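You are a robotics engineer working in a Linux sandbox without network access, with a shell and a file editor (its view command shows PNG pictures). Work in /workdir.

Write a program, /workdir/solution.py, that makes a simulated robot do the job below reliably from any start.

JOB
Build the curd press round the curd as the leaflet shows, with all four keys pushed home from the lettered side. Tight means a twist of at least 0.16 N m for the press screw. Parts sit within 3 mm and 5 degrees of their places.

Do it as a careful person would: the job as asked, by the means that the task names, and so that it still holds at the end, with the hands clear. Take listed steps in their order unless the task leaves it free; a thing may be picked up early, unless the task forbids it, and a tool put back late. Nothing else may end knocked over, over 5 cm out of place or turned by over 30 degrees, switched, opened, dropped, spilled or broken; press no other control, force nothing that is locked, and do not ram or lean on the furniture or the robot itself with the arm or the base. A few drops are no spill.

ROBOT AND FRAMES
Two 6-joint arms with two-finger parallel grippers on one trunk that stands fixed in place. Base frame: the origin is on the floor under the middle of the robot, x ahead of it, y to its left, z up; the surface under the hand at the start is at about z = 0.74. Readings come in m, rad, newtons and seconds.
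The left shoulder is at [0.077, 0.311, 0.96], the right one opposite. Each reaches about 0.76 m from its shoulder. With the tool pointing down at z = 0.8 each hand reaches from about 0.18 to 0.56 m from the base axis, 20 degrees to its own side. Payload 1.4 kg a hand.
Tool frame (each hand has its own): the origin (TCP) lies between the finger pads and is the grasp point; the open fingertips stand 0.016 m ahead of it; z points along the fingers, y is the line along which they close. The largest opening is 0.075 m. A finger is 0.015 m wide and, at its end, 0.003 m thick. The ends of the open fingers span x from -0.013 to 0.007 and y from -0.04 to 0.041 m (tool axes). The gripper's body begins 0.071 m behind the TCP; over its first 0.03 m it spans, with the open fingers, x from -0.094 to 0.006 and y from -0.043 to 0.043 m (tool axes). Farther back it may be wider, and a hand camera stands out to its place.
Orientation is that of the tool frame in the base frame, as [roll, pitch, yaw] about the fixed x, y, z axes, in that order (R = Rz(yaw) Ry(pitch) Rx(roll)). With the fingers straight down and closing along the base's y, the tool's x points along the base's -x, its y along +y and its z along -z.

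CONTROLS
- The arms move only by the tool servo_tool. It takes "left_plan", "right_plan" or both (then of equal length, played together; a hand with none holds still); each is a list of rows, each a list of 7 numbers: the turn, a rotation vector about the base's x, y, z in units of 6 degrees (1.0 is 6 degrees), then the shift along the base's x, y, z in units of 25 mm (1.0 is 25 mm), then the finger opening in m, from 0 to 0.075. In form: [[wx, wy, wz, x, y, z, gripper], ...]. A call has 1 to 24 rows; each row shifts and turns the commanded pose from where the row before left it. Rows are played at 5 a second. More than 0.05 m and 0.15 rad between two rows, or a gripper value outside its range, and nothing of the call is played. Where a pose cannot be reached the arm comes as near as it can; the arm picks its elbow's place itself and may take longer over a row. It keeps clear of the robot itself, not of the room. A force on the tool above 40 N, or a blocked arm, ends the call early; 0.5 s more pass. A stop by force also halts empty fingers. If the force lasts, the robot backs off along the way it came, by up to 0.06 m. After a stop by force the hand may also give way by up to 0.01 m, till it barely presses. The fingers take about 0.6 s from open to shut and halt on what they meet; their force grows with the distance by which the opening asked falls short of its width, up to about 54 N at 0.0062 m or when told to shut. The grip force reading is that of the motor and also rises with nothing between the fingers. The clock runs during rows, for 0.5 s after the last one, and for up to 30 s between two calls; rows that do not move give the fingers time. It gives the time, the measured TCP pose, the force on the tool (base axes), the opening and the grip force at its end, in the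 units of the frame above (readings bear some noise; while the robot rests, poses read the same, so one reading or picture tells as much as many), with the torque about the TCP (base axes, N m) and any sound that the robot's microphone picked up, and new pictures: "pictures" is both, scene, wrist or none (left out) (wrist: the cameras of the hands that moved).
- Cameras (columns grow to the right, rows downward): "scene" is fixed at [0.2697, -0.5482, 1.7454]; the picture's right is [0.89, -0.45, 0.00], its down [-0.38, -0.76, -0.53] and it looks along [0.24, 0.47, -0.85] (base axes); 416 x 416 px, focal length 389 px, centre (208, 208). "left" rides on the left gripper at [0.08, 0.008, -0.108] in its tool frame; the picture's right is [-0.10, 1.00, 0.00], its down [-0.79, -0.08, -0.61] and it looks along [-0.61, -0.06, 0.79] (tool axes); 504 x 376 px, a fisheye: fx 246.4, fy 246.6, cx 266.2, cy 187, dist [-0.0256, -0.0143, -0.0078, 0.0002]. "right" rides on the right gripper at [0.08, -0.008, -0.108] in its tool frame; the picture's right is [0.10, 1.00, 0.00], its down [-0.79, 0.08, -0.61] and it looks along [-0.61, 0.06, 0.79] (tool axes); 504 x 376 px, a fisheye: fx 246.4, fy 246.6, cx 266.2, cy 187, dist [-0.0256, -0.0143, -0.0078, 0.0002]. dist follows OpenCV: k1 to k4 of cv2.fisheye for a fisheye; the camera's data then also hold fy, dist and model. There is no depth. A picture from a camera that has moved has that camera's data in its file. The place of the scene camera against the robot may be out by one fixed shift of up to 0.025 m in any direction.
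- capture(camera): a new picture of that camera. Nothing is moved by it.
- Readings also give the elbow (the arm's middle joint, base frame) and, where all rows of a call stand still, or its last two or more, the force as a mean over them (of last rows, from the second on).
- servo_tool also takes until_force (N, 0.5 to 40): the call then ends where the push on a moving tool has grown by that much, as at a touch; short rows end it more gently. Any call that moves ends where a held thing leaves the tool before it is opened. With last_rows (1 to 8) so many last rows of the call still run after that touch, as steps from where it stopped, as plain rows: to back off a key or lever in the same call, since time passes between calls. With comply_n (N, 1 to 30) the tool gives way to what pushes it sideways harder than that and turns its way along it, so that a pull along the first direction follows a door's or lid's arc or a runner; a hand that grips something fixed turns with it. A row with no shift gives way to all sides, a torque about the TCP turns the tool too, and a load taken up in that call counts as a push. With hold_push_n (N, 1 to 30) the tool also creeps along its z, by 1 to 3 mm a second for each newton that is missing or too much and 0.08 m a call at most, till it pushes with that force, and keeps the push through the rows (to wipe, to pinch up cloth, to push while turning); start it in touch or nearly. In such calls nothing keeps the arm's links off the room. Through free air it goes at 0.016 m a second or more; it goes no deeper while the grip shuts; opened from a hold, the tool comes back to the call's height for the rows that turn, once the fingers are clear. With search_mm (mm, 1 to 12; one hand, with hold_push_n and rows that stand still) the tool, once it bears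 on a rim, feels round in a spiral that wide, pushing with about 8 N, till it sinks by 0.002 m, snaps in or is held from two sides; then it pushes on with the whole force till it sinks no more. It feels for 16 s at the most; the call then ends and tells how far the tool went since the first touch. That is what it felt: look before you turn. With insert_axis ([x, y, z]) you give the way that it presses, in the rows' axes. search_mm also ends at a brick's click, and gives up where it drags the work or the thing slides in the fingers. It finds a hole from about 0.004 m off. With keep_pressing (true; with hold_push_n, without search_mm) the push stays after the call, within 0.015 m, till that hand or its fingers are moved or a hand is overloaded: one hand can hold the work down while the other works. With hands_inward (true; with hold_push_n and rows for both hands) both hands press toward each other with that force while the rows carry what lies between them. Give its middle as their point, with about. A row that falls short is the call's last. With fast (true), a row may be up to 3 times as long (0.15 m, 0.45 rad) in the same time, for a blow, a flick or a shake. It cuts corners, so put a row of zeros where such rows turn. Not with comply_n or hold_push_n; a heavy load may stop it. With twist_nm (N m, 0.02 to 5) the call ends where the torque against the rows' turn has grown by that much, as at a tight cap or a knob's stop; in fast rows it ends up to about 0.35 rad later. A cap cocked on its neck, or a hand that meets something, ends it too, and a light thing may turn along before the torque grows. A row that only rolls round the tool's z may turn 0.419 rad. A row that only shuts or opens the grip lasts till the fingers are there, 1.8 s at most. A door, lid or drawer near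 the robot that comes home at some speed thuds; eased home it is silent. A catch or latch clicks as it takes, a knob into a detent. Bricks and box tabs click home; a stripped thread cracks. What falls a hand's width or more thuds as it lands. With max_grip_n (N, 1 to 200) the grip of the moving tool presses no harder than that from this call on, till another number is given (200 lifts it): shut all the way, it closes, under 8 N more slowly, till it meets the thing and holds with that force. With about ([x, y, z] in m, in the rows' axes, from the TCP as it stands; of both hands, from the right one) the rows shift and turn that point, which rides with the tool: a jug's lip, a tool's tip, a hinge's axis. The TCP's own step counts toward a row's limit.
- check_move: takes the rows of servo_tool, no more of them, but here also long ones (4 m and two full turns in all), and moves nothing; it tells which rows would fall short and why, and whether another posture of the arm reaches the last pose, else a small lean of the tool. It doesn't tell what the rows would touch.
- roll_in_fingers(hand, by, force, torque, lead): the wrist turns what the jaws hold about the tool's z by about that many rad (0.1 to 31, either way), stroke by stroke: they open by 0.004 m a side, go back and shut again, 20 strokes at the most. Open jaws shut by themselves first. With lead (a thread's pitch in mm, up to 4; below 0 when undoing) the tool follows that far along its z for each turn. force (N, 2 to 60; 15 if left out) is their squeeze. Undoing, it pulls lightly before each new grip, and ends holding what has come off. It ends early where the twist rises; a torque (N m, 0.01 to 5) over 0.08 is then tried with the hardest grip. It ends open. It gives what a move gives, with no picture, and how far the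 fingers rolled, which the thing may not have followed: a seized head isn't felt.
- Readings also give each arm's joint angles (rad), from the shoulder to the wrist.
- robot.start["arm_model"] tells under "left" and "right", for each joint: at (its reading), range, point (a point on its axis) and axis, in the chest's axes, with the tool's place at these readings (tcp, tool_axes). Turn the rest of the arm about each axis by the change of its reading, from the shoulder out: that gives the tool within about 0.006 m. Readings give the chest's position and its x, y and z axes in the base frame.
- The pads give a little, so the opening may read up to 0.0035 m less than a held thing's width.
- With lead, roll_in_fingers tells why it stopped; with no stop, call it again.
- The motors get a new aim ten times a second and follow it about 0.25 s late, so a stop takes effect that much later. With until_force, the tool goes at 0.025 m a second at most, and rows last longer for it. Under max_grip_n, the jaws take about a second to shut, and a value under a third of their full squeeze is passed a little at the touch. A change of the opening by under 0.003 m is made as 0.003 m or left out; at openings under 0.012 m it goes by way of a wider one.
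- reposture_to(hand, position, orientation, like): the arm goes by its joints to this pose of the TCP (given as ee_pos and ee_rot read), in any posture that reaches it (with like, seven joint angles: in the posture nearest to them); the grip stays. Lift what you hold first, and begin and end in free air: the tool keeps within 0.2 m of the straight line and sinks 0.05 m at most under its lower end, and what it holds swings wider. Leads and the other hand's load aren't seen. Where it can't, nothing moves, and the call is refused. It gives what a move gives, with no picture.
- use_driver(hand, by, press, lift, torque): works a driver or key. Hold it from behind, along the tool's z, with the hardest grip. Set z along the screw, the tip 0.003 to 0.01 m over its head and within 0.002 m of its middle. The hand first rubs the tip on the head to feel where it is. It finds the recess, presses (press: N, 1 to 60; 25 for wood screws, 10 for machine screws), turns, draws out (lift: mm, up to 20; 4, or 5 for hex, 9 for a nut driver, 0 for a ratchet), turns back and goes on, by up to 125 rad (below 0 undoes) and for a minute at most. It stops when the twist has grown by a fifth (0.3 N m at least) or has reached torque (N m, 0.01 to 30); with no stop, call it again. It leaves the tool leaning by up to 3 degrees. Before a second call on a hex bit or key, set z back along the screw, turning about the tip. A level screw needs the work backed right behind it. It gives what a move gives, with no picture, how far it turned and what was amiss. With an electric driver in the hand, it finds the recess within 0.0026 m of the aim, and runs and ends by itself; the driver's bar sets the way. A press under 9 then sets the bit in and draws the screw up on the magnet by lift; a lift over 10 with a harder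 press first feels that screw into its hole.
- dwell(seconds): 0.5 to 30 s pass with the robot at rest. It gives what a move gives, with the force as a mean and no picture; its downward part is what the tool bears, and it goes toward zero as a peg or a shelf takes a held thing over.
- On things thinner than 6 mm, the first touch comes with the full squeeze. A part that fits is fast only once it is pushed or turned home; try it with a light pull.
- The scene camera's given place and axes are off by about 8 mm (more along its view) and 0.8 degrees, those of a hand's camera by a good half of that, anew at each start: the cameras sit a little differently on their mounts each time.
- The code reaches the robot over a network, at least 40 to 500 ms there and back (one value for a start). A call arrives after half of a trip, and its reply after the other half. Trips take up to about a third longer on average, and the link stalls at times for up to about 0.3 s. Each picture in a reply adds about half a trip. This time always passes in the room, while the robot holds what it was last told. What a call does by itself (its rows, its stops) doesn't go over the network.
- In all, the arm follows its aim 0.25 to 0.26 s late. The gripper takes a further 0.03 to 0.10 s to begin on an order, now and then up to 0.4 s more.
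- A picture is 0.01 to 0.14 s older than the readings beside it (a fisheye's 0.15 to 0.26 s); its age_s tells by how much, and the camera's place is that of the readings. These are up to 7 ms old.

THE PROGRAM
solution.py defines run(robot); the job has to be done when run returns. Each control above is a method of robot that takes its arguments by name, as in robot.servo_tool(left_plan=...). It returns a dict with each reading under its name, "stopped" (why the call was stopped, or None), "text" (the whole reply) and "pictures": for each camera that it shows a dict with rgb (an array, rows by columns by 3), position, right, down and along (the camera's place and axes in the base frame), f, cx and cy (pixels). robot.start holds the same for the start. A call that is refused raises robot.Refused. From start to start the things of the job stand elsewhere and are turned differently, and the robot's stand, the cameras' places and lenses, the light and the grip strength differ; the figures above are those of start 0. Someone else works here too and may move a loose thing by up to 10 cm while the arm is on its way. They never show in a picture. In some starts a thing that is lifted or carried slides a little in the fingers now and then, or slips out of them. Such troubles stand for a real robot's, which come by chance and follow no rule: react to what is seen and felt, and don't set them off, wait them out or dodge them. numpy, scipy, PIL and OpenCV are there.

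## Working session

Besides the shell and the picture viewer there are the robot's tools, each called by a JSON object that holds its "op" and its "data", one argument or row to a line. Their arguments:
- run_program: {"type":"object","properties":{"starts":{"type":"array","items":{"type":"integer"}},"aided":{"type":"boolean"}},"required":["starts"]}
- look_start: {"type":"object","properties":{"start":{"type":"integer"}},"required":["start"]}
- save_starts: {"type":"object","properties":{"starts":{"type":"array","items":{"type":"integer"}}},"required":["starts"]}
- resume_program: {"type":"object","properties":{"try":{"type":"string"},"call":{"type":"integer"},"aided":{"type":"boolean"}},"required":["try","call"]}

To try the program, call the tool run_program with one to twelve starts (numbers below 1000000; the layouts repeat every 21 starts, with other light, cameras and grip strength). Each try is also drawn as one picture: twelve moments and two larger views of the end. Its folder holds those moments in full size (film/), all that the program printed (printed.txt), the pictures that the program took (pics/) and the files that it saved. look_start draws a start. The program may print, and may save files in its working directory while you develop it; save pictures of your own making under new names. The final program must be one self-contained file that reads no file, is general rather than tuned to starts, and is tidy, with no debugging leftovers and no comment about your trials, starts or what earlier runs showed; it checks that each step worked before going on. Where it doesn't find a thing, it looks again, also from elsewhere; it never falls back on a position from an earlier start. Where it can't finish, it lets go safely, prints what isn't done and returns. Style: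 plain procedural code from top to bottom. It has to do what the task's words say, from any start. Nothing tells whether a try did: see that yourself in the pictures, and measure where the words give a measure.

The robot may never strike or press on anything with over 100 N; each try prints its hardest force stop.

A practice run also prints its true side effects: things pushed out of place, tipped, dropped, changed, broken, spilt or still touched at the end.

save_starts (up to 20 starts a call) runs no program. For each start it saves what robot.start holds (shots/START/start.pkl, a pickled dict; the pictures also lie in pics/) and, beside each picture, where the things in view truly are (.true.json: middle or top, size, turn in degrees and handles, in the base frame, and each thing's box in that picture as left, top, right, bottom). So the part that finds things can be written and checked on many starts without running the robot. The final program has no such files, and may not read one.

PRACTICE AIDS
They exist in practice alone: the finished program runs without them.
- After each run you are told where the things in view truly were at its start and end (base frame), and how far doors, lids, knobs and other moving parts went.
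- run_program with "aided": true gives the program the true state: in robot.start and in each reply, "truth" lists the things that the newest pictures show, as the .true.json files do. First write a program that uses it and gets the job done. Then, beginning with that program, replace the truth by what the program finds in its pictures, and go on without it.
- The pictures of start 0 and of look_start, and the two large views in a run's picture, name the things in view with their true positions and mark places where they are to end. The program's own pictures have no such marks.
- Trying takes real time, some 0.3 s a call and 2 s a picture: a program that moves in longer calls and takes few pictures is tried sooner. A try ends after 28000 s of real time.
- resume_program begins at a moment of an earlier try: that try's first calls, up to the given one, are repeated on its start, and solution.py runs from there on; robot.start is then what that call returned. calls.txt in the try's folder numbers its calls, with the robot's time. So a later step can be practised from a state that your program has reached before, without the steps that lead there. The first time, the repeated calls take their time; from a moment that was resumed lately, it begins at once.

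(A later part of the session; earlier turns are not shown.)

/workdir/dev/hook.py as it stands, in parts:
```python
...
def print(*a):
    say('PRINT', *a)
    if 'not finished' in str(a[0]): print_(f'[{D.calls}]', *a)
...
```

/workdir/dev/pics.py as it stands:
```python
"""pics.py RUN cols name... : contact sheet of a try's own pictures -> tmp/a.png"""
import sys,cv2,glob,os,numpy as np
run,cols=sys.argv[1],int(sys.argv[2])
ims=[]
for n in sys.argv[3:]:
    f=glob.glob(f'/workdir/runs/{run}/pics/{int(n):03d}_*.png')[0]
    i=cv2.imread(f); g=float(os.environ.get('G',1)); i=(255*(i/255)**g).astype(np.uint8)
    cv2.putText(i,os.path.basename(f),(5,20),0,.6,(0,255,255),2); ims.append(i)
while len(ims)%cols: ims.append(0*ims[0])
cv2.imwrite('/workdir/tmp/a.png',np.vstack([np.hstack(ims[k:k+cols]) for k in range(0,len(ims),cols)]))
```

{"op": "run_program", "data": {
  "starts": [97,98,99,100,101,102,103,104,105,106,107,108],
  "aided": false
}}

```text
start 97: the program ran to its end; ended at 1442 s after 825 calls; force stops 0; side effects: none; picture: runs/036_start97/film.png
truly, at the start (base frame, m): press base middle [0.522, 0.031, 0.762], turned 103.0 degrees; drain plate middle [0.418, 0.42, 0.755], turned -90.0 degrees; curd block middle [0.319, 0.465, 0.77], turned -104.0 degrees; grooved board middle [0.54, 0.4, 0.787], turned -90.0 degrees; end board middle [0.54, 0.245, 0.781], turned -90.0 degrees; press upright middle [0.485, -0.239, 0.763], turned 104.0 degrees; grooved board middle [0.485, 0.4, 0.787], turned -90.0 degrees; end board middle [0.485, 0.245, 0.781], turned -90.0 degrees; press upright middle [0.433, -0.239, 0.763], turned 104.0 degrees; long key middle [0.358, -0.16, 0.758], turned -90.0 degrees; long key middle [0.358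, -0.21, 0.758], turned -90.0 degrees; short key middle [0.335, -0.26, 0.758], turned -90.0 degrees; short key middle [0.335, -0.31, 0.758], turned -90.0 degrees; press follower middle [0.411, 0.272, 0.765], turned 127.0 degrees; thrust pad middle [0.328, 0.211, 0.759], turned -152.0 degrees; press beam middle [0.542, -0.275, 0.761], turned -90.0 degrees
truly, at the end (base frame, m): press base middle [0.417, -0.003, 0.762], turned -15.0 degrees; grooved board middle [0.426, 0.034, 0.81], turned 165.0 degrees; end board middle [0.368, 0.011, 0.816], turned -104.0 degrees; press upright middle [0.32, 0.023, 0.841], turned -15.0 degrees; grooved board middle [0.407, -0.039, 0.81], turned -15.0 degrees; end board middle [0.465, -0.015, 0.816], turned -105.0 degrees; press upright middle [0.513, -0.028, 0.841], turned -15.0 degrees; long key middle [0.312, -0.009, 0.766], turned -15.0 degrees; long key middle [0.505, -0.06, 0.766], turned -15.0 degrees; short key middle [0.318, 0.013, 0.911], turned -15.0 degrees; short key middle [0.511, -0.039, 0.911], turned -15.0 degrees; press follower middle [0.416, -0.002, 0.848], turned -15.0 degrees; thrust pad middle [0.416, -0.003, 0.866], turned -166.0 degrees; press beam middle [0.417, -0.003, 0.896], turned 165.0 degrees; press screw middle [0.417, -0.003, 0.909], turned 125.0 degrees; mould parts board middle [0.43, 0.335, 0.752], turned -90.0 degrees

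start 98: the program ran to its end; ended at 1770 s after 926 calls; force stops 0; side effects: none; picture: runs/036_start98/film.png
truly, at the start (base frame, m): press base middle [0.476, 0.005, 0.762], turned 168.0 degrees; drain plate middle [0.446, 0.417, 0.755], turned -77.0 degrees; curd block middle [0.361, 0.459, 0.77], turned -87.0 degrees; grooved board middle [0.576, 0.413, 0.787], turned -86.0 degrees; end board middle [0.587, 0.258, 0.781], turned -86.0 degrees; press upright middle [0.535, -0.239, 0.763], turned 98.0 degrees; grooved board middle [0.521, 0.409, 0.787], turned -86.0 degrees; end board middle [0.532, 0.254, 0.781], turned -86.0 degrees; press upright middle [0.483, -0.239, 0.763], turned 98.0 degrees; long key middle [0.408, -0.16, 0.758], turned -90.0 degrees; long key middle [0.408, -0.21, 0.758], turned -90.0 degrees; short key middle [0.385, -0.26, 0.758], turned -90.0 degrees; short key middle [0.385, -0.31, 0.758], turned -90.0 degrees; press follower middle [0.439, 0.288, 0.765], turned 75.0 degrees; thrust pad middle [0.632, 0.353, 0.749], turned 101.0 degrees; press beam middle [0.624, -0.373, 0.76], turned 95.0 degrees
truly, at the end (base frame, m): press base middle [0.421, -0.001, 0.762], turned -10.0 degrees; grooved board middle [0.427, 0.037, 0.81], turned 170.0 degrees; end board middle [0.372, 0.009, 0.816], turned -100.0 degrees; press upright middle [0.323, 0.016, 0.841], turned -10.0 degrees; grooved board middle [0.415, -0.038, 0.81], turned -10.0 degrees; end board middle [0.47, -0.009, 0.816], turned -100.0 degrees; press upright middle [0.52, -0.018, 0.841], turned -10.0 degrees; long key middle [0.317, -0.015, 0.766], turned -10.0 degrees; long key middle [0.514, -0.051, 0.766], turned -10.0 degrees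; short key middle [0.321, 0.007, 0.911], turned -10.0 degrees; short key middle [0.518, -0.029, 0.911], turned -10.0 degrees; press follower middle [0.421, 0.001, 0.848], turned -10.0 degrees; thrust pad middle [0.421, 0.001, 0.866], turned -86.0 degrees; press beam middle [0.421, -0.001, 0.896], turned 170.0 degrees; press screw middle [0.421, -0.001, 0.909], turned 126.0 degrees; mould parts board middle [0.471, 0.34, 0.752], turned -86.0 degrees
Trying again: the pad lies otherwise than was thought
Trying again: the pad is not where it was
Trying again: the other arm is in the way of the right one
Trying again: the other arm is in the way of the left one

start 99: the program ran to its end; ended at 1377 s after 865 calls; force stops 0; side effects: none; picture: runs/036_start99/film.png
truly, at the start (base frame, m): press base middle [0.509, -0.06, 0.762], turned 6.0 degrees; drain plate middle [0.462, 0.383, 0.755], turned -88.0 degrees; curd block middle [0.357, 0.401, 0.77], turned -85.0 degrees; grooved board middle [0.584, 0.367, 0.787], turned -88.0 degrees; end board middle [0.59, 0.212, 0.781], turned -88.0 degrees; press upright middle [0.522, -0.3, 0.763], turned 111.0 degrees; grooved board middle [0.53, 0.365, 0.787], turned -88.0 degrees; end board middle [0.535, 0.21, 0.781], turned -88.0 degrees; press upright middle [0.471, -0.309, 0.763], turned 111.0 degrees; long key middle [0.384, -0.243, 0.758], turned -80.0 degrees; long key middle [0.392, -0.293, 0.758], turned -80.0 degrees; short key middle [0.378, -0.346, 0.758], turned -80.0 degrees; short key middle [0.386, -0.395, 0.758], turned -80.0 degrees; press follower middle [0.463, 0.217, 0.765], turned -43.0 degrees; thrust pad middle [0.384, 0.297, 0.759], turned -106.0 degrees; press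 beam middle [0.584, -0.326, 0.761], turned -80.0 degrees
truly, at the end (base frame, m): press base middle [0.419, 0.012, 0.762], turned -13.0 degrees; grooved board middle [0.427, 0.049, 0.81], turned 167.0 degrees; end board middle [0.37, 0.025, 0.816], turned 77.0 degrees; press upright middle [0.321, 0.035, 0.841], turned -13.0 degrees; grooved board middle [0.41, -0.024, 0.81], turned -13.0 degrees; end board middle [0.468, 0.002, 0.816], turned 77.0 degrees; press upright middle [0.516, -0.01, 0.841], turned -13.0 degrees; long key middle [0.314, 0.004, 0.766], turned -13.0 degrees; long key middle [0.509, -0.042, 0.766], turned -13.0 degrees; short key middle [0.514, -0.021, 0.911], turned -14.0 degrees; short key middle [0.319, 0.024, 0.911], turned -12.0 degrees; press follower middle [0.419, 0.014, 0.848], turned -13.0 degrees; thrust pad middle [0.419, 0.014, 0.866], turned -120.0 degrees; press beam middle [0.419, 0.013, 0.896], turned -13.0 degrees; press screw middle [0.419, 0.013, 0.909], turned 123.0 degrees; frame parts board middle [0.474, -0.345, 0.755], turned -80.0 degrees
Trying again: the end board slipped out of the fingers
Trying again: the right arm is held up

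start 100: the program ran to its end; ended at 1230 s after 773 calls; force stops 0; side effects: none; picture: runs/036_start100/film.png
truly, at the start (base frame, m): press base middle [0.474, -0.01, 0.762], turned -89.0 degrees; drain plate middle [0.3, 0.26, 0.755], turned 156.0 degrees; curd block middle [0.322, 0.405, 0.77], turned 74.0 degrees; grooved board middle [0.539, 0.358, 0.787], turned -89.0 degrees; end board middle [0.542, 0.203, 0.781], turned -89.0 degrees; press upright middle [0.473, -0.272, 0.763], turned 102.0 degrees; grooved board middle [0.484, 0.357, 0.787], turned -89.0 degrees; end board middle [0.487, 0.202, 0.781], turned -89.0 degrees; press upright middle [0.421, -0.273, 0.763], turned 102.0 degrees; long key middle [0.344, -0.196, 0.758], turned -89.0 degrees; long key middle [0.346, -0.246, 0.758], turned -89.0 degrees; short key middle [0.324, -0.296, 0.758], turned -89.0 degrees; short key middle [0.325, -0.346, 0.758], turned -89.0 degrees; press follower middle [0.419, 0.251, 0.765], turned -89.0 degrees; thrust pad middle [0.412, 0.172, 0.759], turned -167.0 degrees; press beam middle [0.557, -0.353, 0.761], turned -99.0 degrees
truly, at the end (base frame, m): press base middle [0.418, -0.008, 0.762], turned -15.0 degrees; grooved board middle [0.428, 0.029, 0.81], turned 165.0 degrees; end board middle [0.37, 0.006, 0.816], turned -105.0 degrees; press upright middle [0.322, 0.018, 0.841], turned -15.0 degrees; grooved board middle [0.408, -0.044, 0.81], turned -15.0 degrees; end board middle [0.467, -0.02, 0.816], turned -105.0 degrees; press upright middle [0.515, -0.035, 0.841], turned -15.0 degrees; long key middle [0.313, -0.013, 0.766], turned -15.0 degrees; long key middle [0.506, -0.065, 0.766], turned -16.0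 degrees; short key middle [0.512, -0.044, 0.911], turned -15.0 degrees; short key middle [0.319, 0.008, 0.911], turned -15.0 degrees; press follower middle [0.418, -0.006, 0.848], turned -15.0 degrees; thrust pad middle [0.418, -0.007, 0.866], turned 179.0 degrees; press beam middle [0.419, -0.008, 0.896], turned 165.0 degrees; press screw middle [0.419, -0.008, 0.909], turned 122.0 degrees; frame parts board middle [0.419, -0.309, 0.755], turned -89.0 degrees

start 101: the program ran to its end; ended at 1568 s after 942 calls; force stops 0; side effects: none; picture: runs/036_start101/film.png
truly, at the start (base frame, m): press base middle [0.497, -0.082, 0.762], turned -29.0 degrees; drain plate middle [0.453, 0.371, 0.755], turned -85.0 degrees; curd block middle [0.366, 0.359, 0.77], turned 6.0 degrees; grooved board middle [0.609, 0.3, 0.787], turned -88.0 degrees; end board middle [0.614, 0.145, 0.781], turned -88.0 degrees; press upright middle [0.54, -0.362, 0.763], turned 89.0 degrees; grooved board middle [0.554, 0.298, 0.787], turned -88.0 degrees; end board middle [0.559, 0.143, 0.781], turned -88.0 degrees; press upright middle [0.488, -0.36, 0.763], turned 89.0 degrees; long key middle [0.416, -0.279, 0.758], turned -92.0 degrees; long key middle [0.414, -0.329, 0.758], turned -92.0 degrees; short key middle [0.39, -0.378, 0.758], turned -92.0 degrees; short key middle [0.388, -0.428, 0.758], turned -92.0 degrees; press follower middle [0.49, 0.191, 0.765], turned -88.0 degrees; thrust pad middle [0.402, 0.108, 0.759], turned -8.0 degrees; press beam middle [0.536, -0.504, 0.761], turned 171.0 degrees
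truly, at the end (base frame, m): press base middle [0.428, -0.015, 0.762], turned -14.0 degrees; grooved board middle [0.436, 0.021, 0.81], turned 166.0 degrees; end board middle [0.379, -0.003, 0.816], turned -103.0 degrees; press upright middle [0.33, 0.008, 0.841], turned -14.0 degrees; grooved board middle [0.419, -0.052, 0.81], turned -14.0 degrees; end board middle [0.477, -0.027, 0.816], turned -103.0 degrees; press upright middle [0.525, -0.038, 0.841], turned -14.0 degrees; long key middle [0.323, -0.023, 0.766], turned -13.0 degrees; long key middle [0.517, -0.07, 0.766], turned -13.0 degrees; short key middle [0.328, -0.001, 0.911], turned -14.0 degrees; short key middle [0.522, -0.049, 0.911], turned -13.0 degrees; press follower middle [0.429, -0.015, 0.848], turned 166.0 degrees; thrust pad middle [0.429, -0.015, 0.866], turned -21.0 degrees; press beam middle [0.428, -0.015, 0.896], turned 166.0 degrees; press screw middle [0.428, -0.015, 0.909], turned 78.0 degrees; frame parts board middle [0.485, -0.396, 0.755], turned -92.0 degrees
Trying again: the left arm cannot reach far enough
Trying again: no hand can take the side board to its place
Trying again: no hand can take the side board to its place
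Trying again: no hand can take the side board to its place
Trying again: no hand can take the side board to its place
Trying again: the short key is not where it was
Trying again: the screw lies otherwise than was thought
Trying again: the fingers missed the screw

start 102: the program ran to its end; ended at 1232 s after 614 calls; force stops 0; side effects: none; picture: runs/036_start102/film.png
truly, at the start (base frame, m): press base middle [0.516, 0.077, 0.762], turned 37.0 degrees; drain plate middle [0.507, 0.465, 0.755], turned -90.0 degrees; curd block middle [0.381, 0.36, 0.77], turned -78.0 degrees; grooved board middle [0.629, 0.445, 0.787], turned -90.0 degrees; end board middle [0.629, 0.29, 0.781], turned -90.0 degrees; press upright middle [0.58, -0.215, 0.763], turned 97.0 degrees; grooved board middle [0.574, 0.445, 0.787], turned -90.0 degrees; end board middle [0.574, 0.29, 0.781], turned -90.0 degrees; press upright middle [0.528, -0.209, 0.763], turned 97.0 degrees; long key middle [0.463, -0.122, 0.758], turned -97.0 degrees; long key middle [0.457, -0.171, 0.758], turned -97.0 degrees; short key middle [0.428, -0.218, 0.758], turned -97.0 degrees; short key middle [0.423, -0.268, 0.758], turned -97.0 degrees; press follower middle [0.48, 0.338, 0.765], turned -3.0 degrees; thrust pad middle [0.52, 0.255, 0.759], turned -10.0 degrees; press beam middle [0.632, -0.258, 0.761], turned -97.0 degrees
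truly, at the end (base frame, m): press base middle [0.457, -0.005, 0.762], turned -10.0 degrees; curd block middle [0.457, -0.005, 0.813], turned 170.0 degrees; grooved board middle [0.463, 0.032, 0.81], turned -10.0 degrees; end board middle [0.541, 0.381, 0.788], turned 128.0 degrees; press upright middle [0.58, -0.215, 0.763], turned 97.0 degrees; grooved board middle [0.45, -0.042, 0.81], turned -10.0 degrees; end board middle [0.517, 0.604, 0.781], turned 109.0 degrees; press upright middle [0.528, -0.209, 0.763], turned 97.0 degrees; long key middle [0.463, -0.122, 0.758], turned -97.0 degrees; long key middle [0.457, -0.171, 0.758], turned -97.0 degrees; short key middle [0.428, -0.218, 0.758], turned -97.0 degrees; short key middle [0.423, -0.268, 0.758], turned -97.0 degrees; press follower middle [0.603, 0.561, 0.765], turned -162.0 degrees; thrust pad middle [0.56, 0.646, 0.759], turned -171.0 degrees; press beam middle [0.632, -0.258, 0.761], turned -97.0 degrees; press screw middle [0.478, -0.348, 0.762], turned 128.0 degrees
Trying again: the left arm is held up
Trying again: something lies where the side board was to be put down
Trying again: the side board is not where it was put
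Trying again: the side board slipped out of the fingers
Trying again: the side board slipped out of the fingers
Trying again: the end board is not where it was
Trying again: the end board is nowhere to be seen
Trying again: the end board did not go in
Trying again: the end board did not go in
Trying again: something lies where the end board was to be put down
Trying again: the end board did not go in
Trying again: something lies where the end board was to be put down
The press is not finished: the end board could not be put in its place. Not in place: end board, end board, follower, pad, long key, long key, short key, short key, upright, upright, beam, screw. The screw is not tight.

start 103: the program ran to its end; ended at 1411 s after 814 calls; force stops 0; side effects: none; picture: runs/036_start103/film.png
truly, at the start (base frame, m): press base middle [0.441, -0.048, 0.762], turned 22.0 degrees; drain plate middle [0.423, 0.367, 0.755], turned -91.0 degrees; curd block middle [0.312, 0.438, 0.769], turned -53.0 degrees; grooved board middle [0.545, 0.346, 0.787], turned -91.0 degrees; end board middle [0.543, 0.191, 0.781], turned -91.0 degrees; press upright middle [0.482, -0.293, 0.763], turned 113.0 degrees; grooved board middle [0.49, 0.346, 0.787], turned -91.0 degrees; end board middle [0.488, 0.191, 0.781], turned -91.0 degrees; press upright middle [0.43, -0.3, 0.763], turned 113.0 degrees; long key middle [0.345, -0.232, 0.758], turned -82.0 degrees; long key middle [0.352, -0.282, 0.758], turned -82.0 degrees; short key middle [0.336, -0.335, 0.758], turned -82.0 degrees; short key middle [0.343, -0.384, 0.758], turned -82.0 degrees; press follower middle [0.413, 0.275, 0.765], turned 4.0 degrees; thrust pad middle [0.309, 0.14, 0.759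], turned -77.0 degrees; press beam middle [0.543, -0.321, 0.761], turned -82.0 degrees
truly, at the end (base frame, m): press base middle [0.418, -0.003, 0.762], turned -15.0 degrees; drain plate middle [0.419, -0.004, 0.787], turned 165.0 degrees; grooved board middle [0.428, 0.034, 0.81], turned 165.0 degrees; end board middle [0.37, 0.011, 0.816], turned -105.0 degrees; press upright middle [0.322, 0.023, 0.841], turned -15.0 degrees; grooved board middle [0.409, -0.039, 0.81], turned -16.0 degrees; end board middle [0.467, -0.016, 0.816], turned 74.0 degrees; press upright middle [0.515, -0.03, 0.841], turned -15.0 degrees; long key middle [0.313, -0.008, 0.766], turned -15.0 degrees; long key middle [0.506, -0.061, 0.766], turned -16.0 degrees; short key middle [0.512, -0.04, 0.911], turned -15.0 degrees; short key middle [0.319, 0.014, 0.911], turned -15.0 degrees; press follower middle [0.419, -0.002, 0.848], turned -15.0 degrees; thrust pad middle [0.419, -0.002, 0.866], turned -92.0 degrees; press beam middle [0.418, -0.003, 0.896], turned -15.0 degrees; press screw middle [0.418, -0.003, 0.909], turned 75.0 degrees
Trying again: the screw is not where it was

start 104: the program ran to its end; ended at 1447 s after 797 calls; force stops 0; side effects: none; picture: runs/036_start104/film.png
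truly, at the start (base frame, m): press base middle [0.436, -0.067, 0.762], turned -46.0 degrees; drain plate middle [0.468, 0.32, 0.755], turned -90.0 degrees; curd block middle [0.332, 0.363, 0.769], turned 126.0 degrees; grooved board middle [0.59, 0.3, 0.787], turned -90.0 degrees; end board middle [0.59, 0.145, 0.781], turned -90.0 degrees; press upright middle [0.524, -0.345, 0.763], turned 101.0 degrees; grooved board middle [0.535, 0.3, 0.787], turned -90.0 degrees; end board middle [0.535, 0.145, 0.781], turned -90.0 degrees; press upright middle [0.472, -0.344, 0.763], turned 101.0 degrees; long key middle [0.399, -0.263, 0.758], turned -92.0 degrees; long key middle [0.398, -0.313, 0.758], turned -92.0 degrees; short key middle [0.373, -0.362, 0.758], turned -92.0 degrees; short key middle [0.372, -0.412, 0.758], turned -92.0 degrees; press follower middle [0.468, 0.195, 0.765], turned -90.0 degrees; thrust pad middle [0.352, 0.119, 0.759], turned -54.0 degrees; press beam middle [0.58, -0.383, 0.761], turned -92.0 degrees
truly, at the end (base frame, m): press base middle [0.413, -0.011, 0.762], turned -15.0 degrees; grooved board middle [0.422, 0.026, 0.81], turned 165.0 degrees; end board middle [0.365, 0.003, 0.816], turned -105.0 degrees; press upright middle [0.316, 0.015, 0.841], turned -15.0 degrees; grooved board middle [0.404, -0.047, 0.81], turned -15.0 degrees; end board middle [0.462, -0.023, 0.816], turned -105.0 degrees; press upright middle [0.51, -0.037, 0.841], turned -15.0 degrees; long key middle [0.308, -0.016, 0.766], turned -15.0 degrees; long key middle [0.501, -0.068, 0.766], turned -15.0 degrees; short key middle [0.314, 0.005, 0.911], turned -15.0 degrees; short key middle [0.507, -0.046, 0.911], turned -15.0 degrees; press follower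 middle [0.413, -0.009, 0.848], turned 165.0 degrees; thrust pad middle [0.413, -0.009, 0.866], turned -68.0 degrees; press beam middle [0.413, -0.011, 0.896], turned -15.0 degrees; press screw middle [0.413, -0.011, 0.909], turned 89.0 degrees; frame parts board middle [0.468, -0.38, 0.755], turned -92.0 degrees

start 105: the program ran to its end; ended at 1890 s after 945 calls; force stops 0; side effects: none; picture: runs/036_start105/film.png
truly, at the start (base frame, m): press base middle [0.459, -0.004, 0.762], turned -20.0 degrees; drain plate middle [0.423, 0.424, 0.755], turned -87.0 degrees; curd block middle [0.325, 0.465, 0.77], turned 42.0 degrees; grooved board middle [0.546, 0.411, 0.787], turned -87.0 degrees; end board middle [0.554, 0.256, 0.781], turned -87.0 degrees; press upright middle [0.484, -0.261, 0.763], turned 99.0 degrees; grooved board middle [0.491, 0.408, 0.787], turned -87.0 degrees; end board middle [0.5, 0.253, 0.781], turned -87.0 degrees; press upright middle [0.433, -0.254, 0.763], turned 99.0 degrees; long key middle [0.368, -0.167, 0.758], turned -97.0 degrees; long key middle [0.362, -0.217, 0.758], turned -97.0 degrees; short key middle [0.333, -0.263, 0.758], turned -97.0 degrees; short key middle [0.327, -0.313, 0.758], turned -97.0 degrees; press follower middle [0.406, 0.301, 0.765], turned -87.0 degrees; thrust pad middle [0.352, 0.25, 0.759], turned -32.0 degrees; press beam middle [0.552, -0.352, 0.761], turned 68.0 degrees
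truly, at the end (base frame, m): press base middle [0.425, -0.004, 0.762], turned -16.0 degrees; grooved board middle [0.435, 0.033, 0.81], turned 164.0 degrees; end board middle [0.376, 0.011, 0.816], turned 74.0 degrees; press upright middle [0.329, 0.023, 0.841], turned -16.0 degrees; grooved board middle [0.414, -0.04, 0.81], turned -16.0 degrees; end board middle [0.473, -0.017, 0.816], turned -106.0 degrees; press upright middle [0.521, -0.031, 0.841], turned -16.0 degrees; long key middle [0.32, -0.008, 0.766], turned -16.0 degrees; long key middle [0.512, -0.062, 0.766], turned -16.0 degrees; short key middle [0.325, 0.013, 0.911], turned -16.0 degrees; short key middle [0.518, -0.041, 0.911], turned -16.0 degrees; press follower middle [0.425, -0.002, 0.848], turned 164.0 degrees; thrust pad middle [0.425, -0.003, 0.866], turned 131.0 degrees; press beam middle [0.425, -0.004, 0.896], turned -16.0 degrees; press screw middle [0.425, -0.004, 0.909], turned -15.0 degrees; mould parts board middle [0.44, 0.34, 0.752], turned -87.0 degrees
Trying again: the end board slipped out of the fingers
Trying again: the end board slipped out of the fingers
Trying again: the screw slipped out of the fingers

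start 106: the program ran to its end; ended at 1438 s after 840 calls; force stops 0; side effects: none; picture: runs/036_start106/film.png
truly, at the start (base frame, m): press base middle [0.503, 0.082, 0.762], turned 44.0 degrees; drain plate middle [0.468, 0.47, 0.755], turned -90.0 degrees; curd block middle [0.345, 0.388, 0.77], turned 3.0 degrees; grooved board middle [0.59, 0.45, 0.787], turned -90.0 degrees; end board middle [0.59, 0.295, 0.781], turned -90.0 degrees; press upright middle [0.531, -0.231, 0.763], turned 89.0 degrees; grooved board middle [0.535, 0.45, 0.787], turned -90.0 degrees; end board middle [0.535, 0.295, 0.781], turned -90.0 degrees; press upright middle [0.48, -0.22, 0.763], turned 89.0 degrees; long key middle [0.425, -0.126, 0.758], turned -103.0 degrees; long key middle [0.414, -0.175, 0.758], turned -103.0 degrees; short key middle [0.38, -0.218, 0.758], turned -103.0 degrees; short key middle [0.369, -0.267, 0.758], turned -103.0 degrees; press follower middle [0.423, 0.271, 0.765], turned 3.0 degrees; thrust pad middle [0.642, 0.296, 0.749], turned 61.0 degrees; press beam middle [0.579, -0.279, 0.761], turned -103.0 degrees
truly, at the end (base frame, m): press base middle [0.42, -0.011, 0.762], turned -15.0 degrees; grooved board middle [0.429, 0.026, 0.81], turned 165.0 degrees; end board middle [0.371, 0.003, 0.816], turned -105.0 degrees; press upright middle [0.323, 0.015, 0.841], turned -16.0 degrees; grooved board middle [0.41, -0.047, 0.81], turned -15.0 degrees; end board middle [0.468, -0.023, 0.816], turned 75.0 degrees; press upright middle [0.517, -0.036, 0.841], turned -15.0 degrees; long key middle [0.315, -0.017, 0.766], turned -15.0 degrees; long key middle [0.508, -0.068, 0.766], turned -15.0 degrees;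 short key middle [0.321, 0.005, 0.911], turned -15.0 degrees; short key middle [0.514, -0.047, 0.911], turned -16.0 degrees; press follower middle [0.419, -0.01, 0.848], turned 165.0 degrees; thrust pad middle [0.42, -0.009, 0.866], turned 47.0 degrees; press beam middle [0.42, -0.011, 0.896], turned 165.0 degrees; press screw middle [0.42, -0.011, 0.909], turned 120.0 degrees; mould parts board middle [0.479, 0.383, 0.752], turned -91.0 degrees

start 107: the program ran to its end; ended at 1556 s after 866 calls; force stops 0; side effects: none; picture: runs/036_start107/film.png
truly, at the start (base frame, m): press base middle [0.47, -0.054, 0.762], turned 27.0 degrees; drain plate middle [0.49, 0.343, 0.755], turned -95.0 degrees; curd block middle [0.366, 0.372, 0.77], turned 23.0 degrees; grooved board middle [0.61, 0.312, 0.787], turned -95.0 degrees; end board middle [0.596, 0.157, 0.781], turned -95.0 degrees; press upright middle [0.556, -0.371, 0.763], turned 98.0 degrees; grooved board middle [0.555, 0.317, 0.787], turned -95.0 degrees; end board middle [0.541, 0.162, 0.781], turned -95.0 degrees; press upright middle [0.504, -0.363, 0.763], turned 98.0 degrees; long key middle [0.443, -0.273, 0.758], turned -99.0 degrees; long key middle [0.435, -0.323, 0.758], turned -99.0 degrees; short key middle [0.404, -0.368, 0.758], turned -99.0 degrees; short key middle [0.396, -0.418, 0.758], turned -99.0 degrees; press follower middle [0.4, 0.127, 0.765], turned -25.0 degrees; thrust pad middle [0.634, 0.106, 0.749], turned 20.0 degrees; press beam middle [0.606, -0.416, 0.761], turned -99.0 degrees
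truly, at the end (base frame, m): press base middle [0.419, -0.017, 0.762], turned -15.0 degrees; grooved board middle [0.429, 0.019, 0.81], turned 165.0 degrees; end board middle [0.37, -0.004, 0.816], turned -105.0 degrees; press upright middle [0.323, 0.008, 0.841], turned -15.0 degrees; grooved board middle [0.409, -0.054, 0.81], turned -15.0 degrees; end board middle [0.468, -0.03, 0.816], turned -105.0 degrees; press upright middle [0.516, -0.043, 0.841], turned -15.0 degrees; long key middle [0.314, -0.023, 0.766], turned -15.0 degrees; long key middle [0.508, -0.075, 0.766], turned -15.0 degrees; short key middle [0.32, -0.001, 0.911], turned -15.0 degrees; short key middle [0.513, -0.054, 0.911], turned -16.0 degrees; press follower middle [0.418, -0.017, 0.848], turned 165.0 degrees; thrust pad middle [0.419, -0.018, 0.866], turned -162.0 degrees; press beam middle [0.42, -0.017, 0.896], turned -15.0 degrees; press screw middle [0.42, -0.017, 0.909], turned 165.0 degrees; frame parts board middle [0.495, -0.398, 0.755], turned -99.0 degrees
Trying again: the other arm is in the way of the left one
Trying again: the pad is not where it was

start 108: the program ran to its end; ended at 1777 s after 875 calls; force stops 0; side effects: none; picture: runs/036_start108/film.png
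truly, at the start (base frame, m): press base middle [0.533, 0.044, 0.762], turned 18.0 degrees; drain plate middle [0.468, 0.42, 0.755], turned -90.0 degrees; curd block middle [0.328, 0.397, 0.767], turned -85.0 degrees; grooved board middle [0.59, 0.4, 0.787], turned -90.0 degrees; end board middle [0.59, 0.245, 0.781], turned -90.0 degrees; press upright middle [0.551, -0.288, 0.763], turned 90.0 degrees; grooved board middle [0.535, 0.4, 0.787], turned -90.0 degrees; end board middle [0.535, 0.245, 0.781], turned -90.0 degrees; press upright middle [0.5, -0.282, 0.763], turned 90.0 degrees; long key middle [0.435, -0.194, 0.758], turned -97.0 degrees; long key middle [0.429, -0.243, 0.758], turned -97.0 degrees; short key middle [0.4, -0.29, 0.758], turned -97.0 degrees; short key middle [0.394, -0.34, 0.758], turned -97.0 degrees; press follower middle [0.451, 0.193, 0.765], turned 180.0 degrees; thrust pad middle [0.65, 0.291, 0.749], turned -91.0 degrees; press beam middle [0.603, -0.331, 0.761], turned -97.0 degrees
truly, at the end (base frame, m): press base middle [0.419, 0.015, 0.762], turned -19.0 degrees; grooved board middle [0.431, 0.051, 0.81], turned 161.0 degrees; end board middle [0.371, 0.033, 0.816], turned -109.0 degrees; press upright middle [0.325, 0.048, 0.841], turned -19.0 degrees; grooved board middle [0.406, -0.02, 0.81], turned -19.0 degrees; end board middle [0.466, -0.001, 0.816], turned -109.0 degrees; press upright middle [0.514, -0.017, 0.841], turned -19.0 degrees; long key middle [0.314, 0.018, 0.766], turned -19.0 degrees; long key middle [0.503, -0.048, 0.766], turned -19.0 degrees; short key middle [0.322, 0.038, 0.911], turned -19.0 degrees; short key middle [0.51, -0.027, 0.911], turned -19.0 degrees; press follower middle [0.421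, 0.016, 0.848], turned -19.0 degrees; thrust pad middle [0.421, 0.016, 0.866], turned -59.0 degrees; press beam middle [0.419, 0.015, 0.896], turned 161.0 degrees; press screw middle [0.419, 0.015, 0.909], turned 161.0 degrees; frame parts board middle [0.496, -0.314, 0.755], turned -99.0 degrees
Trying again: the follower lies otherwise than was thought
Trying again: the pad has not stayed in its place
Trying again: the upright lies otherwise than was thought
Trying again: the screw is not where it was
```

```bash
cd /workdir && cmp solution.py keep/final_d.py && cmp solution.py runs/036_start102/solution.py && echo same && ls runs/036_start102/pics/*.png | sed 's/.*\///;s/.png//' | sed -n '25,110p' | tr '\n' ' '
```

```text
same
079_right 081_left 082_right 088_left 089_right 093_left 094_right 097_left 099_left 105_left 109_left 110_right 112_left 113_right 119_left 120_right 127_left 128_right 130_left 133_left 138_left 141_left 149_left 151_left 153_left 160_left 165_left 166_right 168_left 169_right 176_left 177_right 180_left 181_right 183_left 186_left 193_left 203_left 210_left 212_left 214_left 216_left 218_left 221_left 223_left 225_left 236_left 242_left 244_left 246_left 248_left 251_left 253_left 263_left 270_left 272_left 274_left 276_left 279_left 281_left 291_left 295_left 301_left 305_right 308_right 314_right 318_right 319_left 321_right 322_left 328_right 329_left 331_right 332_left 338_right 339_left 343_right 344_left 346_left 349_left 351_left 353_left 356_left 359_left 361_right 363_right 
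```

View /workdir/runs/036_start102/film.png

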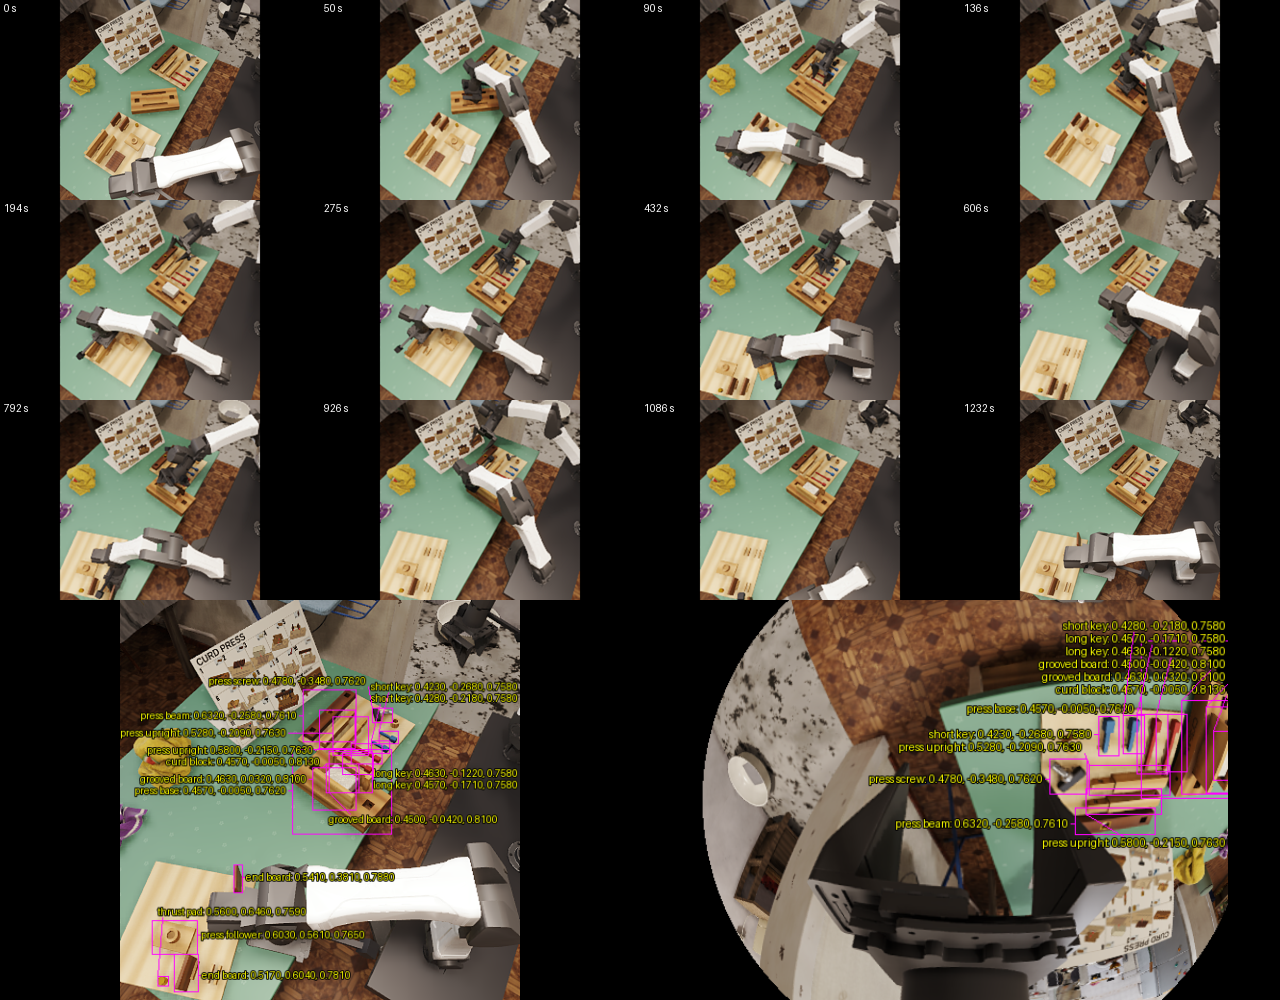

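```bash
cd /workdir && G=.85 python3 dev/pics.py 036_start102 4 133 138 141 149 151 153 160 183 186 193 203 210 212 216 223 225
```

```text
(no output)
```

View /workdir/tmp/a.png

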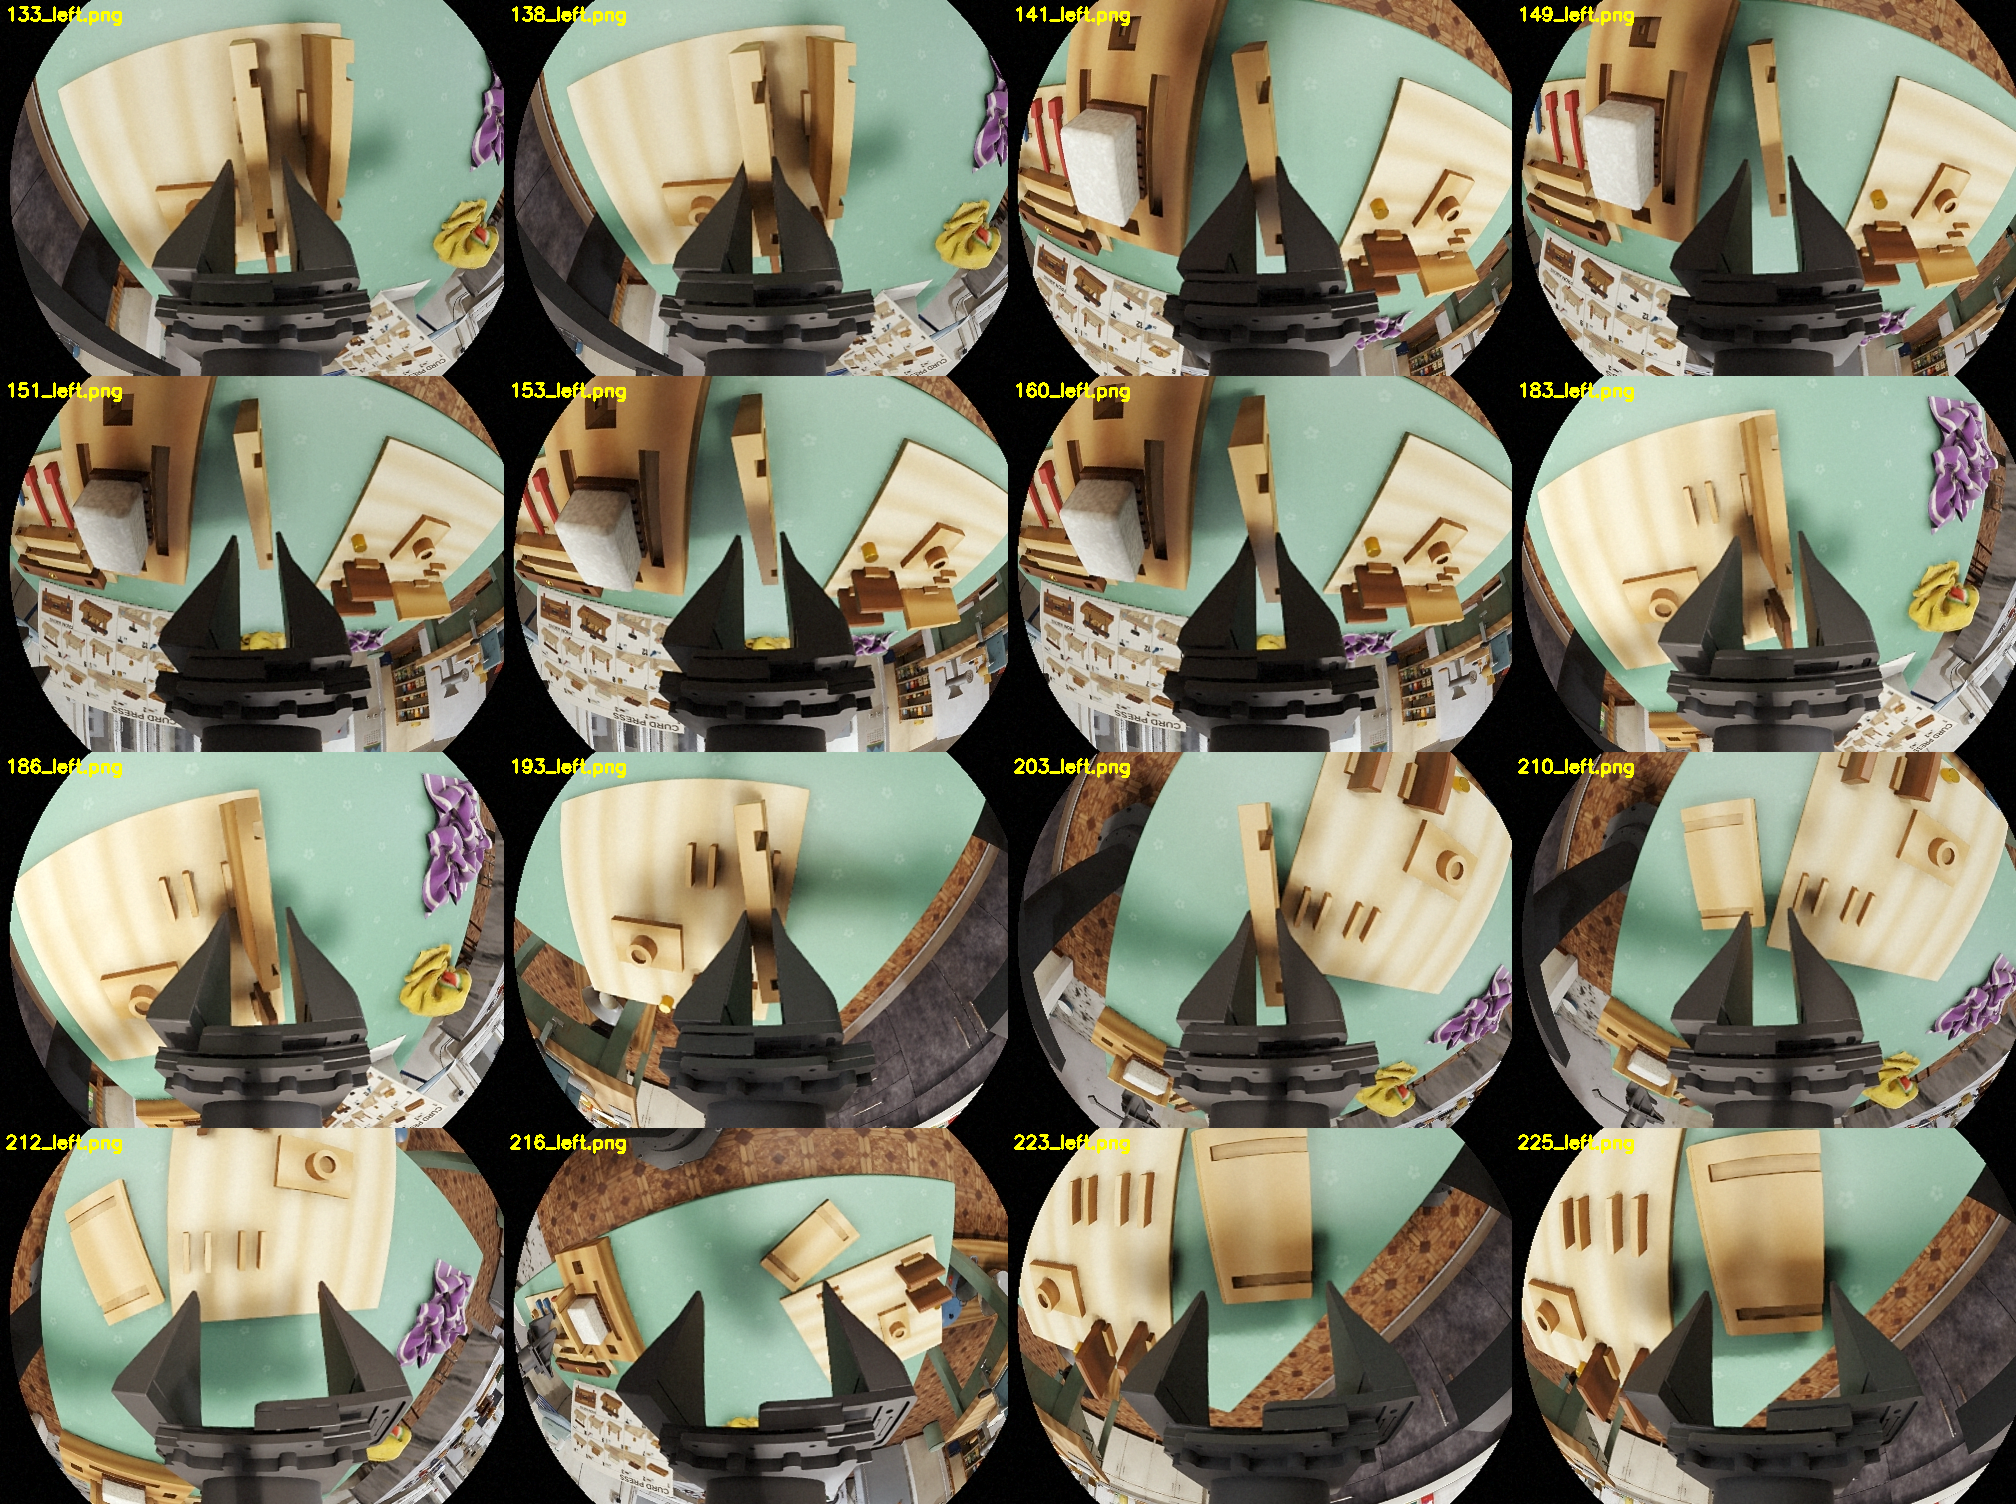

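```bash
cd /workdir && cat > /tmp/ends.py <<'EOF'
import numpy as np
# base x y yaw; side x2; end x2; upright x2; long x2; short x2; follower; pad; beam; screw   (mm, from the run's end truth)
E={97:[(417,-3,-15),(426,34),(407,-39),(368,11),(465,-15),(320,23),(513,-28),(312,-9),(505,-60),(318,13),(511,-39),(416,-2),(416,-3),(417,-3),(417,-3)],
98:[(421,-1,-10),(427,37),(415,-38),(372,9),(470,-9),(323,16),(520,-18),(317,-15),(514,-51),(321,7),(518,-29),(421,1),(421,1),(421,-1),(421,-1)],
99:[(419,12,-13),(427,49),(410,-24),(370,25),(468,2),(321,35),(516,-10),(314,4),(509,-42),(319,24),(514,-21),(419,14),(419,14),(419,13),(419,13)],
100:[(418,-8,-15),(428,29),(408,-44),(370,6),(467,-20),(322,18),(515,-35),(313,-13),(506,-65),(319,8),(512,-44),(418,-6),(418,-7),(419,-8),(419,-8)],
101:[(428,-15,-14),(436,21),(419,-52),(379,-3),(477,-27),(330,8),(525,-38),(323,-23),(517,-70),(328,-1),(522,-49),(429,-15),(429,-15),(428,-15),(428,-15)],
103:[(418,-3,-15),(428,34),(409,-39),(370,11),(467,-16),(322,23),(515,-30),(313,-8),(506,-61),(319,14),(512,-40),(419,-2),(419,-2),(418,-3),(418,-3)],
104:[(413,-11,-15),(422,26),(404,-47),(365,3),(462,-23),(316,15),(510,-37),(308,-16),(501,-68),(314,5),(507,-46),(413,-9),(413,-9),(413,-11),(413,-11)],
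105:[(425,-4,-16),(435,33),(414,-40),(376,11),(473,-17),(329,23),(521,-31),(320,-8),(512,-62),(325,13),(518,-41),(425,-2),(425,-3),(425,-4),(425,-4)],
106:[(420,-11,-15),(429,26),(410,-47),(371,3),(468,-23),(323,15),(517,-36),(315,-17),(508,-68),(321,5),(514,-47),(419,-10),(420,-9),(420,-11),(420,-11)],
107:[(419,-17,-15),(429,19),(409,-54),(370,-4),(468,-30),(323,8),(516,-43),(314,-23),(508,-75),(320,-1),(513,-54),(418,-17),(419,-18),(420,-17),(420,-17)],
108:[(419,15,-19),(431,51),(406,-20),(371,33),(466,-1),(325,48),(514,-17),(314,18),(503,-48),(322,38),(510,-27),(421,16),(421,16),(419,15),(419,15)]}
N='side side end end up up long long short short follower pad beam screw'.split()
W=np.array([(0,37.4),(0,-37.4),(-50,0),(50,0),(-100,0),(100,0),(-100,-32),(100,-32),(-100,-10),(100,-10),(0,0),(0,0),(0,0),(0,0)])
for s,(b,*p) in E.items():
    p=np.array(p,float);d=p[5]-p[4];a=np.arctan2(d[1],d[0]);R=np.array([[np.cos(a),np.sin(a)],[-np.sin(a),np.cos(a)]])
    e=(p-b[:2])@R.T-W;n=np.hypot(*e.T);print(s,'worst',N[n.argmax()],round(n.max(),1),'mm; keys short by',(-e[6:10,1]).round(1))
EOF
python3 /tmp/ends.py; grep -n "^TIGHT\|TIGHT" src/l_screw.py; sed -n 60,90p src/l_screw.py; grep -n -i "start [0-9]\|debug\|trial\|TODO\|open(\|import " solution.py
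```

```text
97 worst follower 1.4 mm; keys short by [ 0.6  0.6 -0.2  0.8]
98 worst follower 2.0 mm; keys short by [-0.5  1.5 -0.9  1.1]
99 worst follower 2.0 mm; keys short by [-0.6  0.4  0.8  0.8]
100 worst follower 2.0 mm; keys short by [ 0.6 -0.3  0.8 -0.2]
101 worst short 1.7 mm; keys short by [-0.1  1.1 -0.7  1.5]
103 worst follower 1.4 mm; keys short by [ 0.6  0.6 -0.2  0.8]
104 worst follower 2.0 mm; keys short by [ 0.   0.3  0.2 -0.5]
105 worst follower 2.0 mm; keys short by [0.3 0.3 0.7 0.4]
106 worst pad 2.0 mm; keys short by [ 0.5  0.8 -0.3  0.9]
107 worst short 1.8 mm; keys short by [ 0.6  1.3 -0.2  1.8]
108 worst follower 2.2 mm; keys short by [-0.7  0.3 -0.2  0.1]
10:TIGHT = 0.45
67:    loosely(drive, arm, postures, 0 * postures, twist_nm=0.7 * TIGHT)
79:            firm = firm + 1 if arm.twist > TIGHT else 0
80:            step, limit = (5 * DEG, np.pi + PLAY + 12 * DEG) if arm.twist > 0.4 * TIGHT else (15 * DEG, np.pi + PLAY)
        move(arm, *arguments, **options)
    except Trouble:
        arm.opening = arm.width


def roll(arm, screw, R, end):
    postures = roll_path(arm, screw, R, end)
    loosely(drive, arm, postures, 0 * postures, twist_nm=0.7 * TIGHT)


def stroke(arm, screw, R):
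    """Turn the screw as far as the wrist goes, in shorter steps as it nears the pad and bears on it; whether it has become tight."""
    start, firm = roll_of(arm, R), 0
    step, limit = 2 * np.pi if over_pad(screw) > 2.5 * MM else 15 * DEG, np.pi + PLAY
    try:
        for _ in range(40):
            if arm.opening > FORK + 3 * MM:
                loosely(set_fingers, arm, FORK)
            roll(arm, screw, R, min(roll_of(arm, R) + step, limit))
            firm = firm + 1 if arm.twist > TIGHT else 0
            step, limit = (5 * DEG, np.pi + PLAY + 12 * DEG) if arm.twist > 0.4 * TIGHT else (15 * DEG, np.pi + PLAY)
            if firm == 2 or roll_of(arm, R) > limit - 4 * DEG:
                break
        turned = max(roll_of(arm, R) - PLAY - start, 0)
        screw.local = screw.local @ frame(-turned / (2 * np.pi) * PITCH * Z, rz(-turned))
        loosen(screw, spread([0.3, 0.3, 8], [0.2, 0.2, 0.5]))
    finally:
        set_fingers(arm, WIDE)
    return firm == 2


7:import itertools
8:from types import SimpleNamespace
10:import cv2
11:import numpy as np
12:from scipy.optimize import linprog
13:from scipy.spatial.transform import Rotation
```

```bash
cd /workdir && cmp solution.py keep/final_d.py && echo "identical to tested build" && python3 -m py_compile solution.py && echo compiles && wc -l solution.py && grep -nE "open\(|pickle|np\.load|imread|imwrite|truth|\.save\(" solution.py | head -20; ls -d */ | head -40
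```

```text
identical to tested build
compiles
2736 solution.py
__pycache__/
dev/
keep/
pics/
runs/
shots/
src/
src_v1/
src_v2/
src_v3/
src_v4/
src_v5/
src_v6/
src_v7/
src_v8/
start0/
tmp/
```

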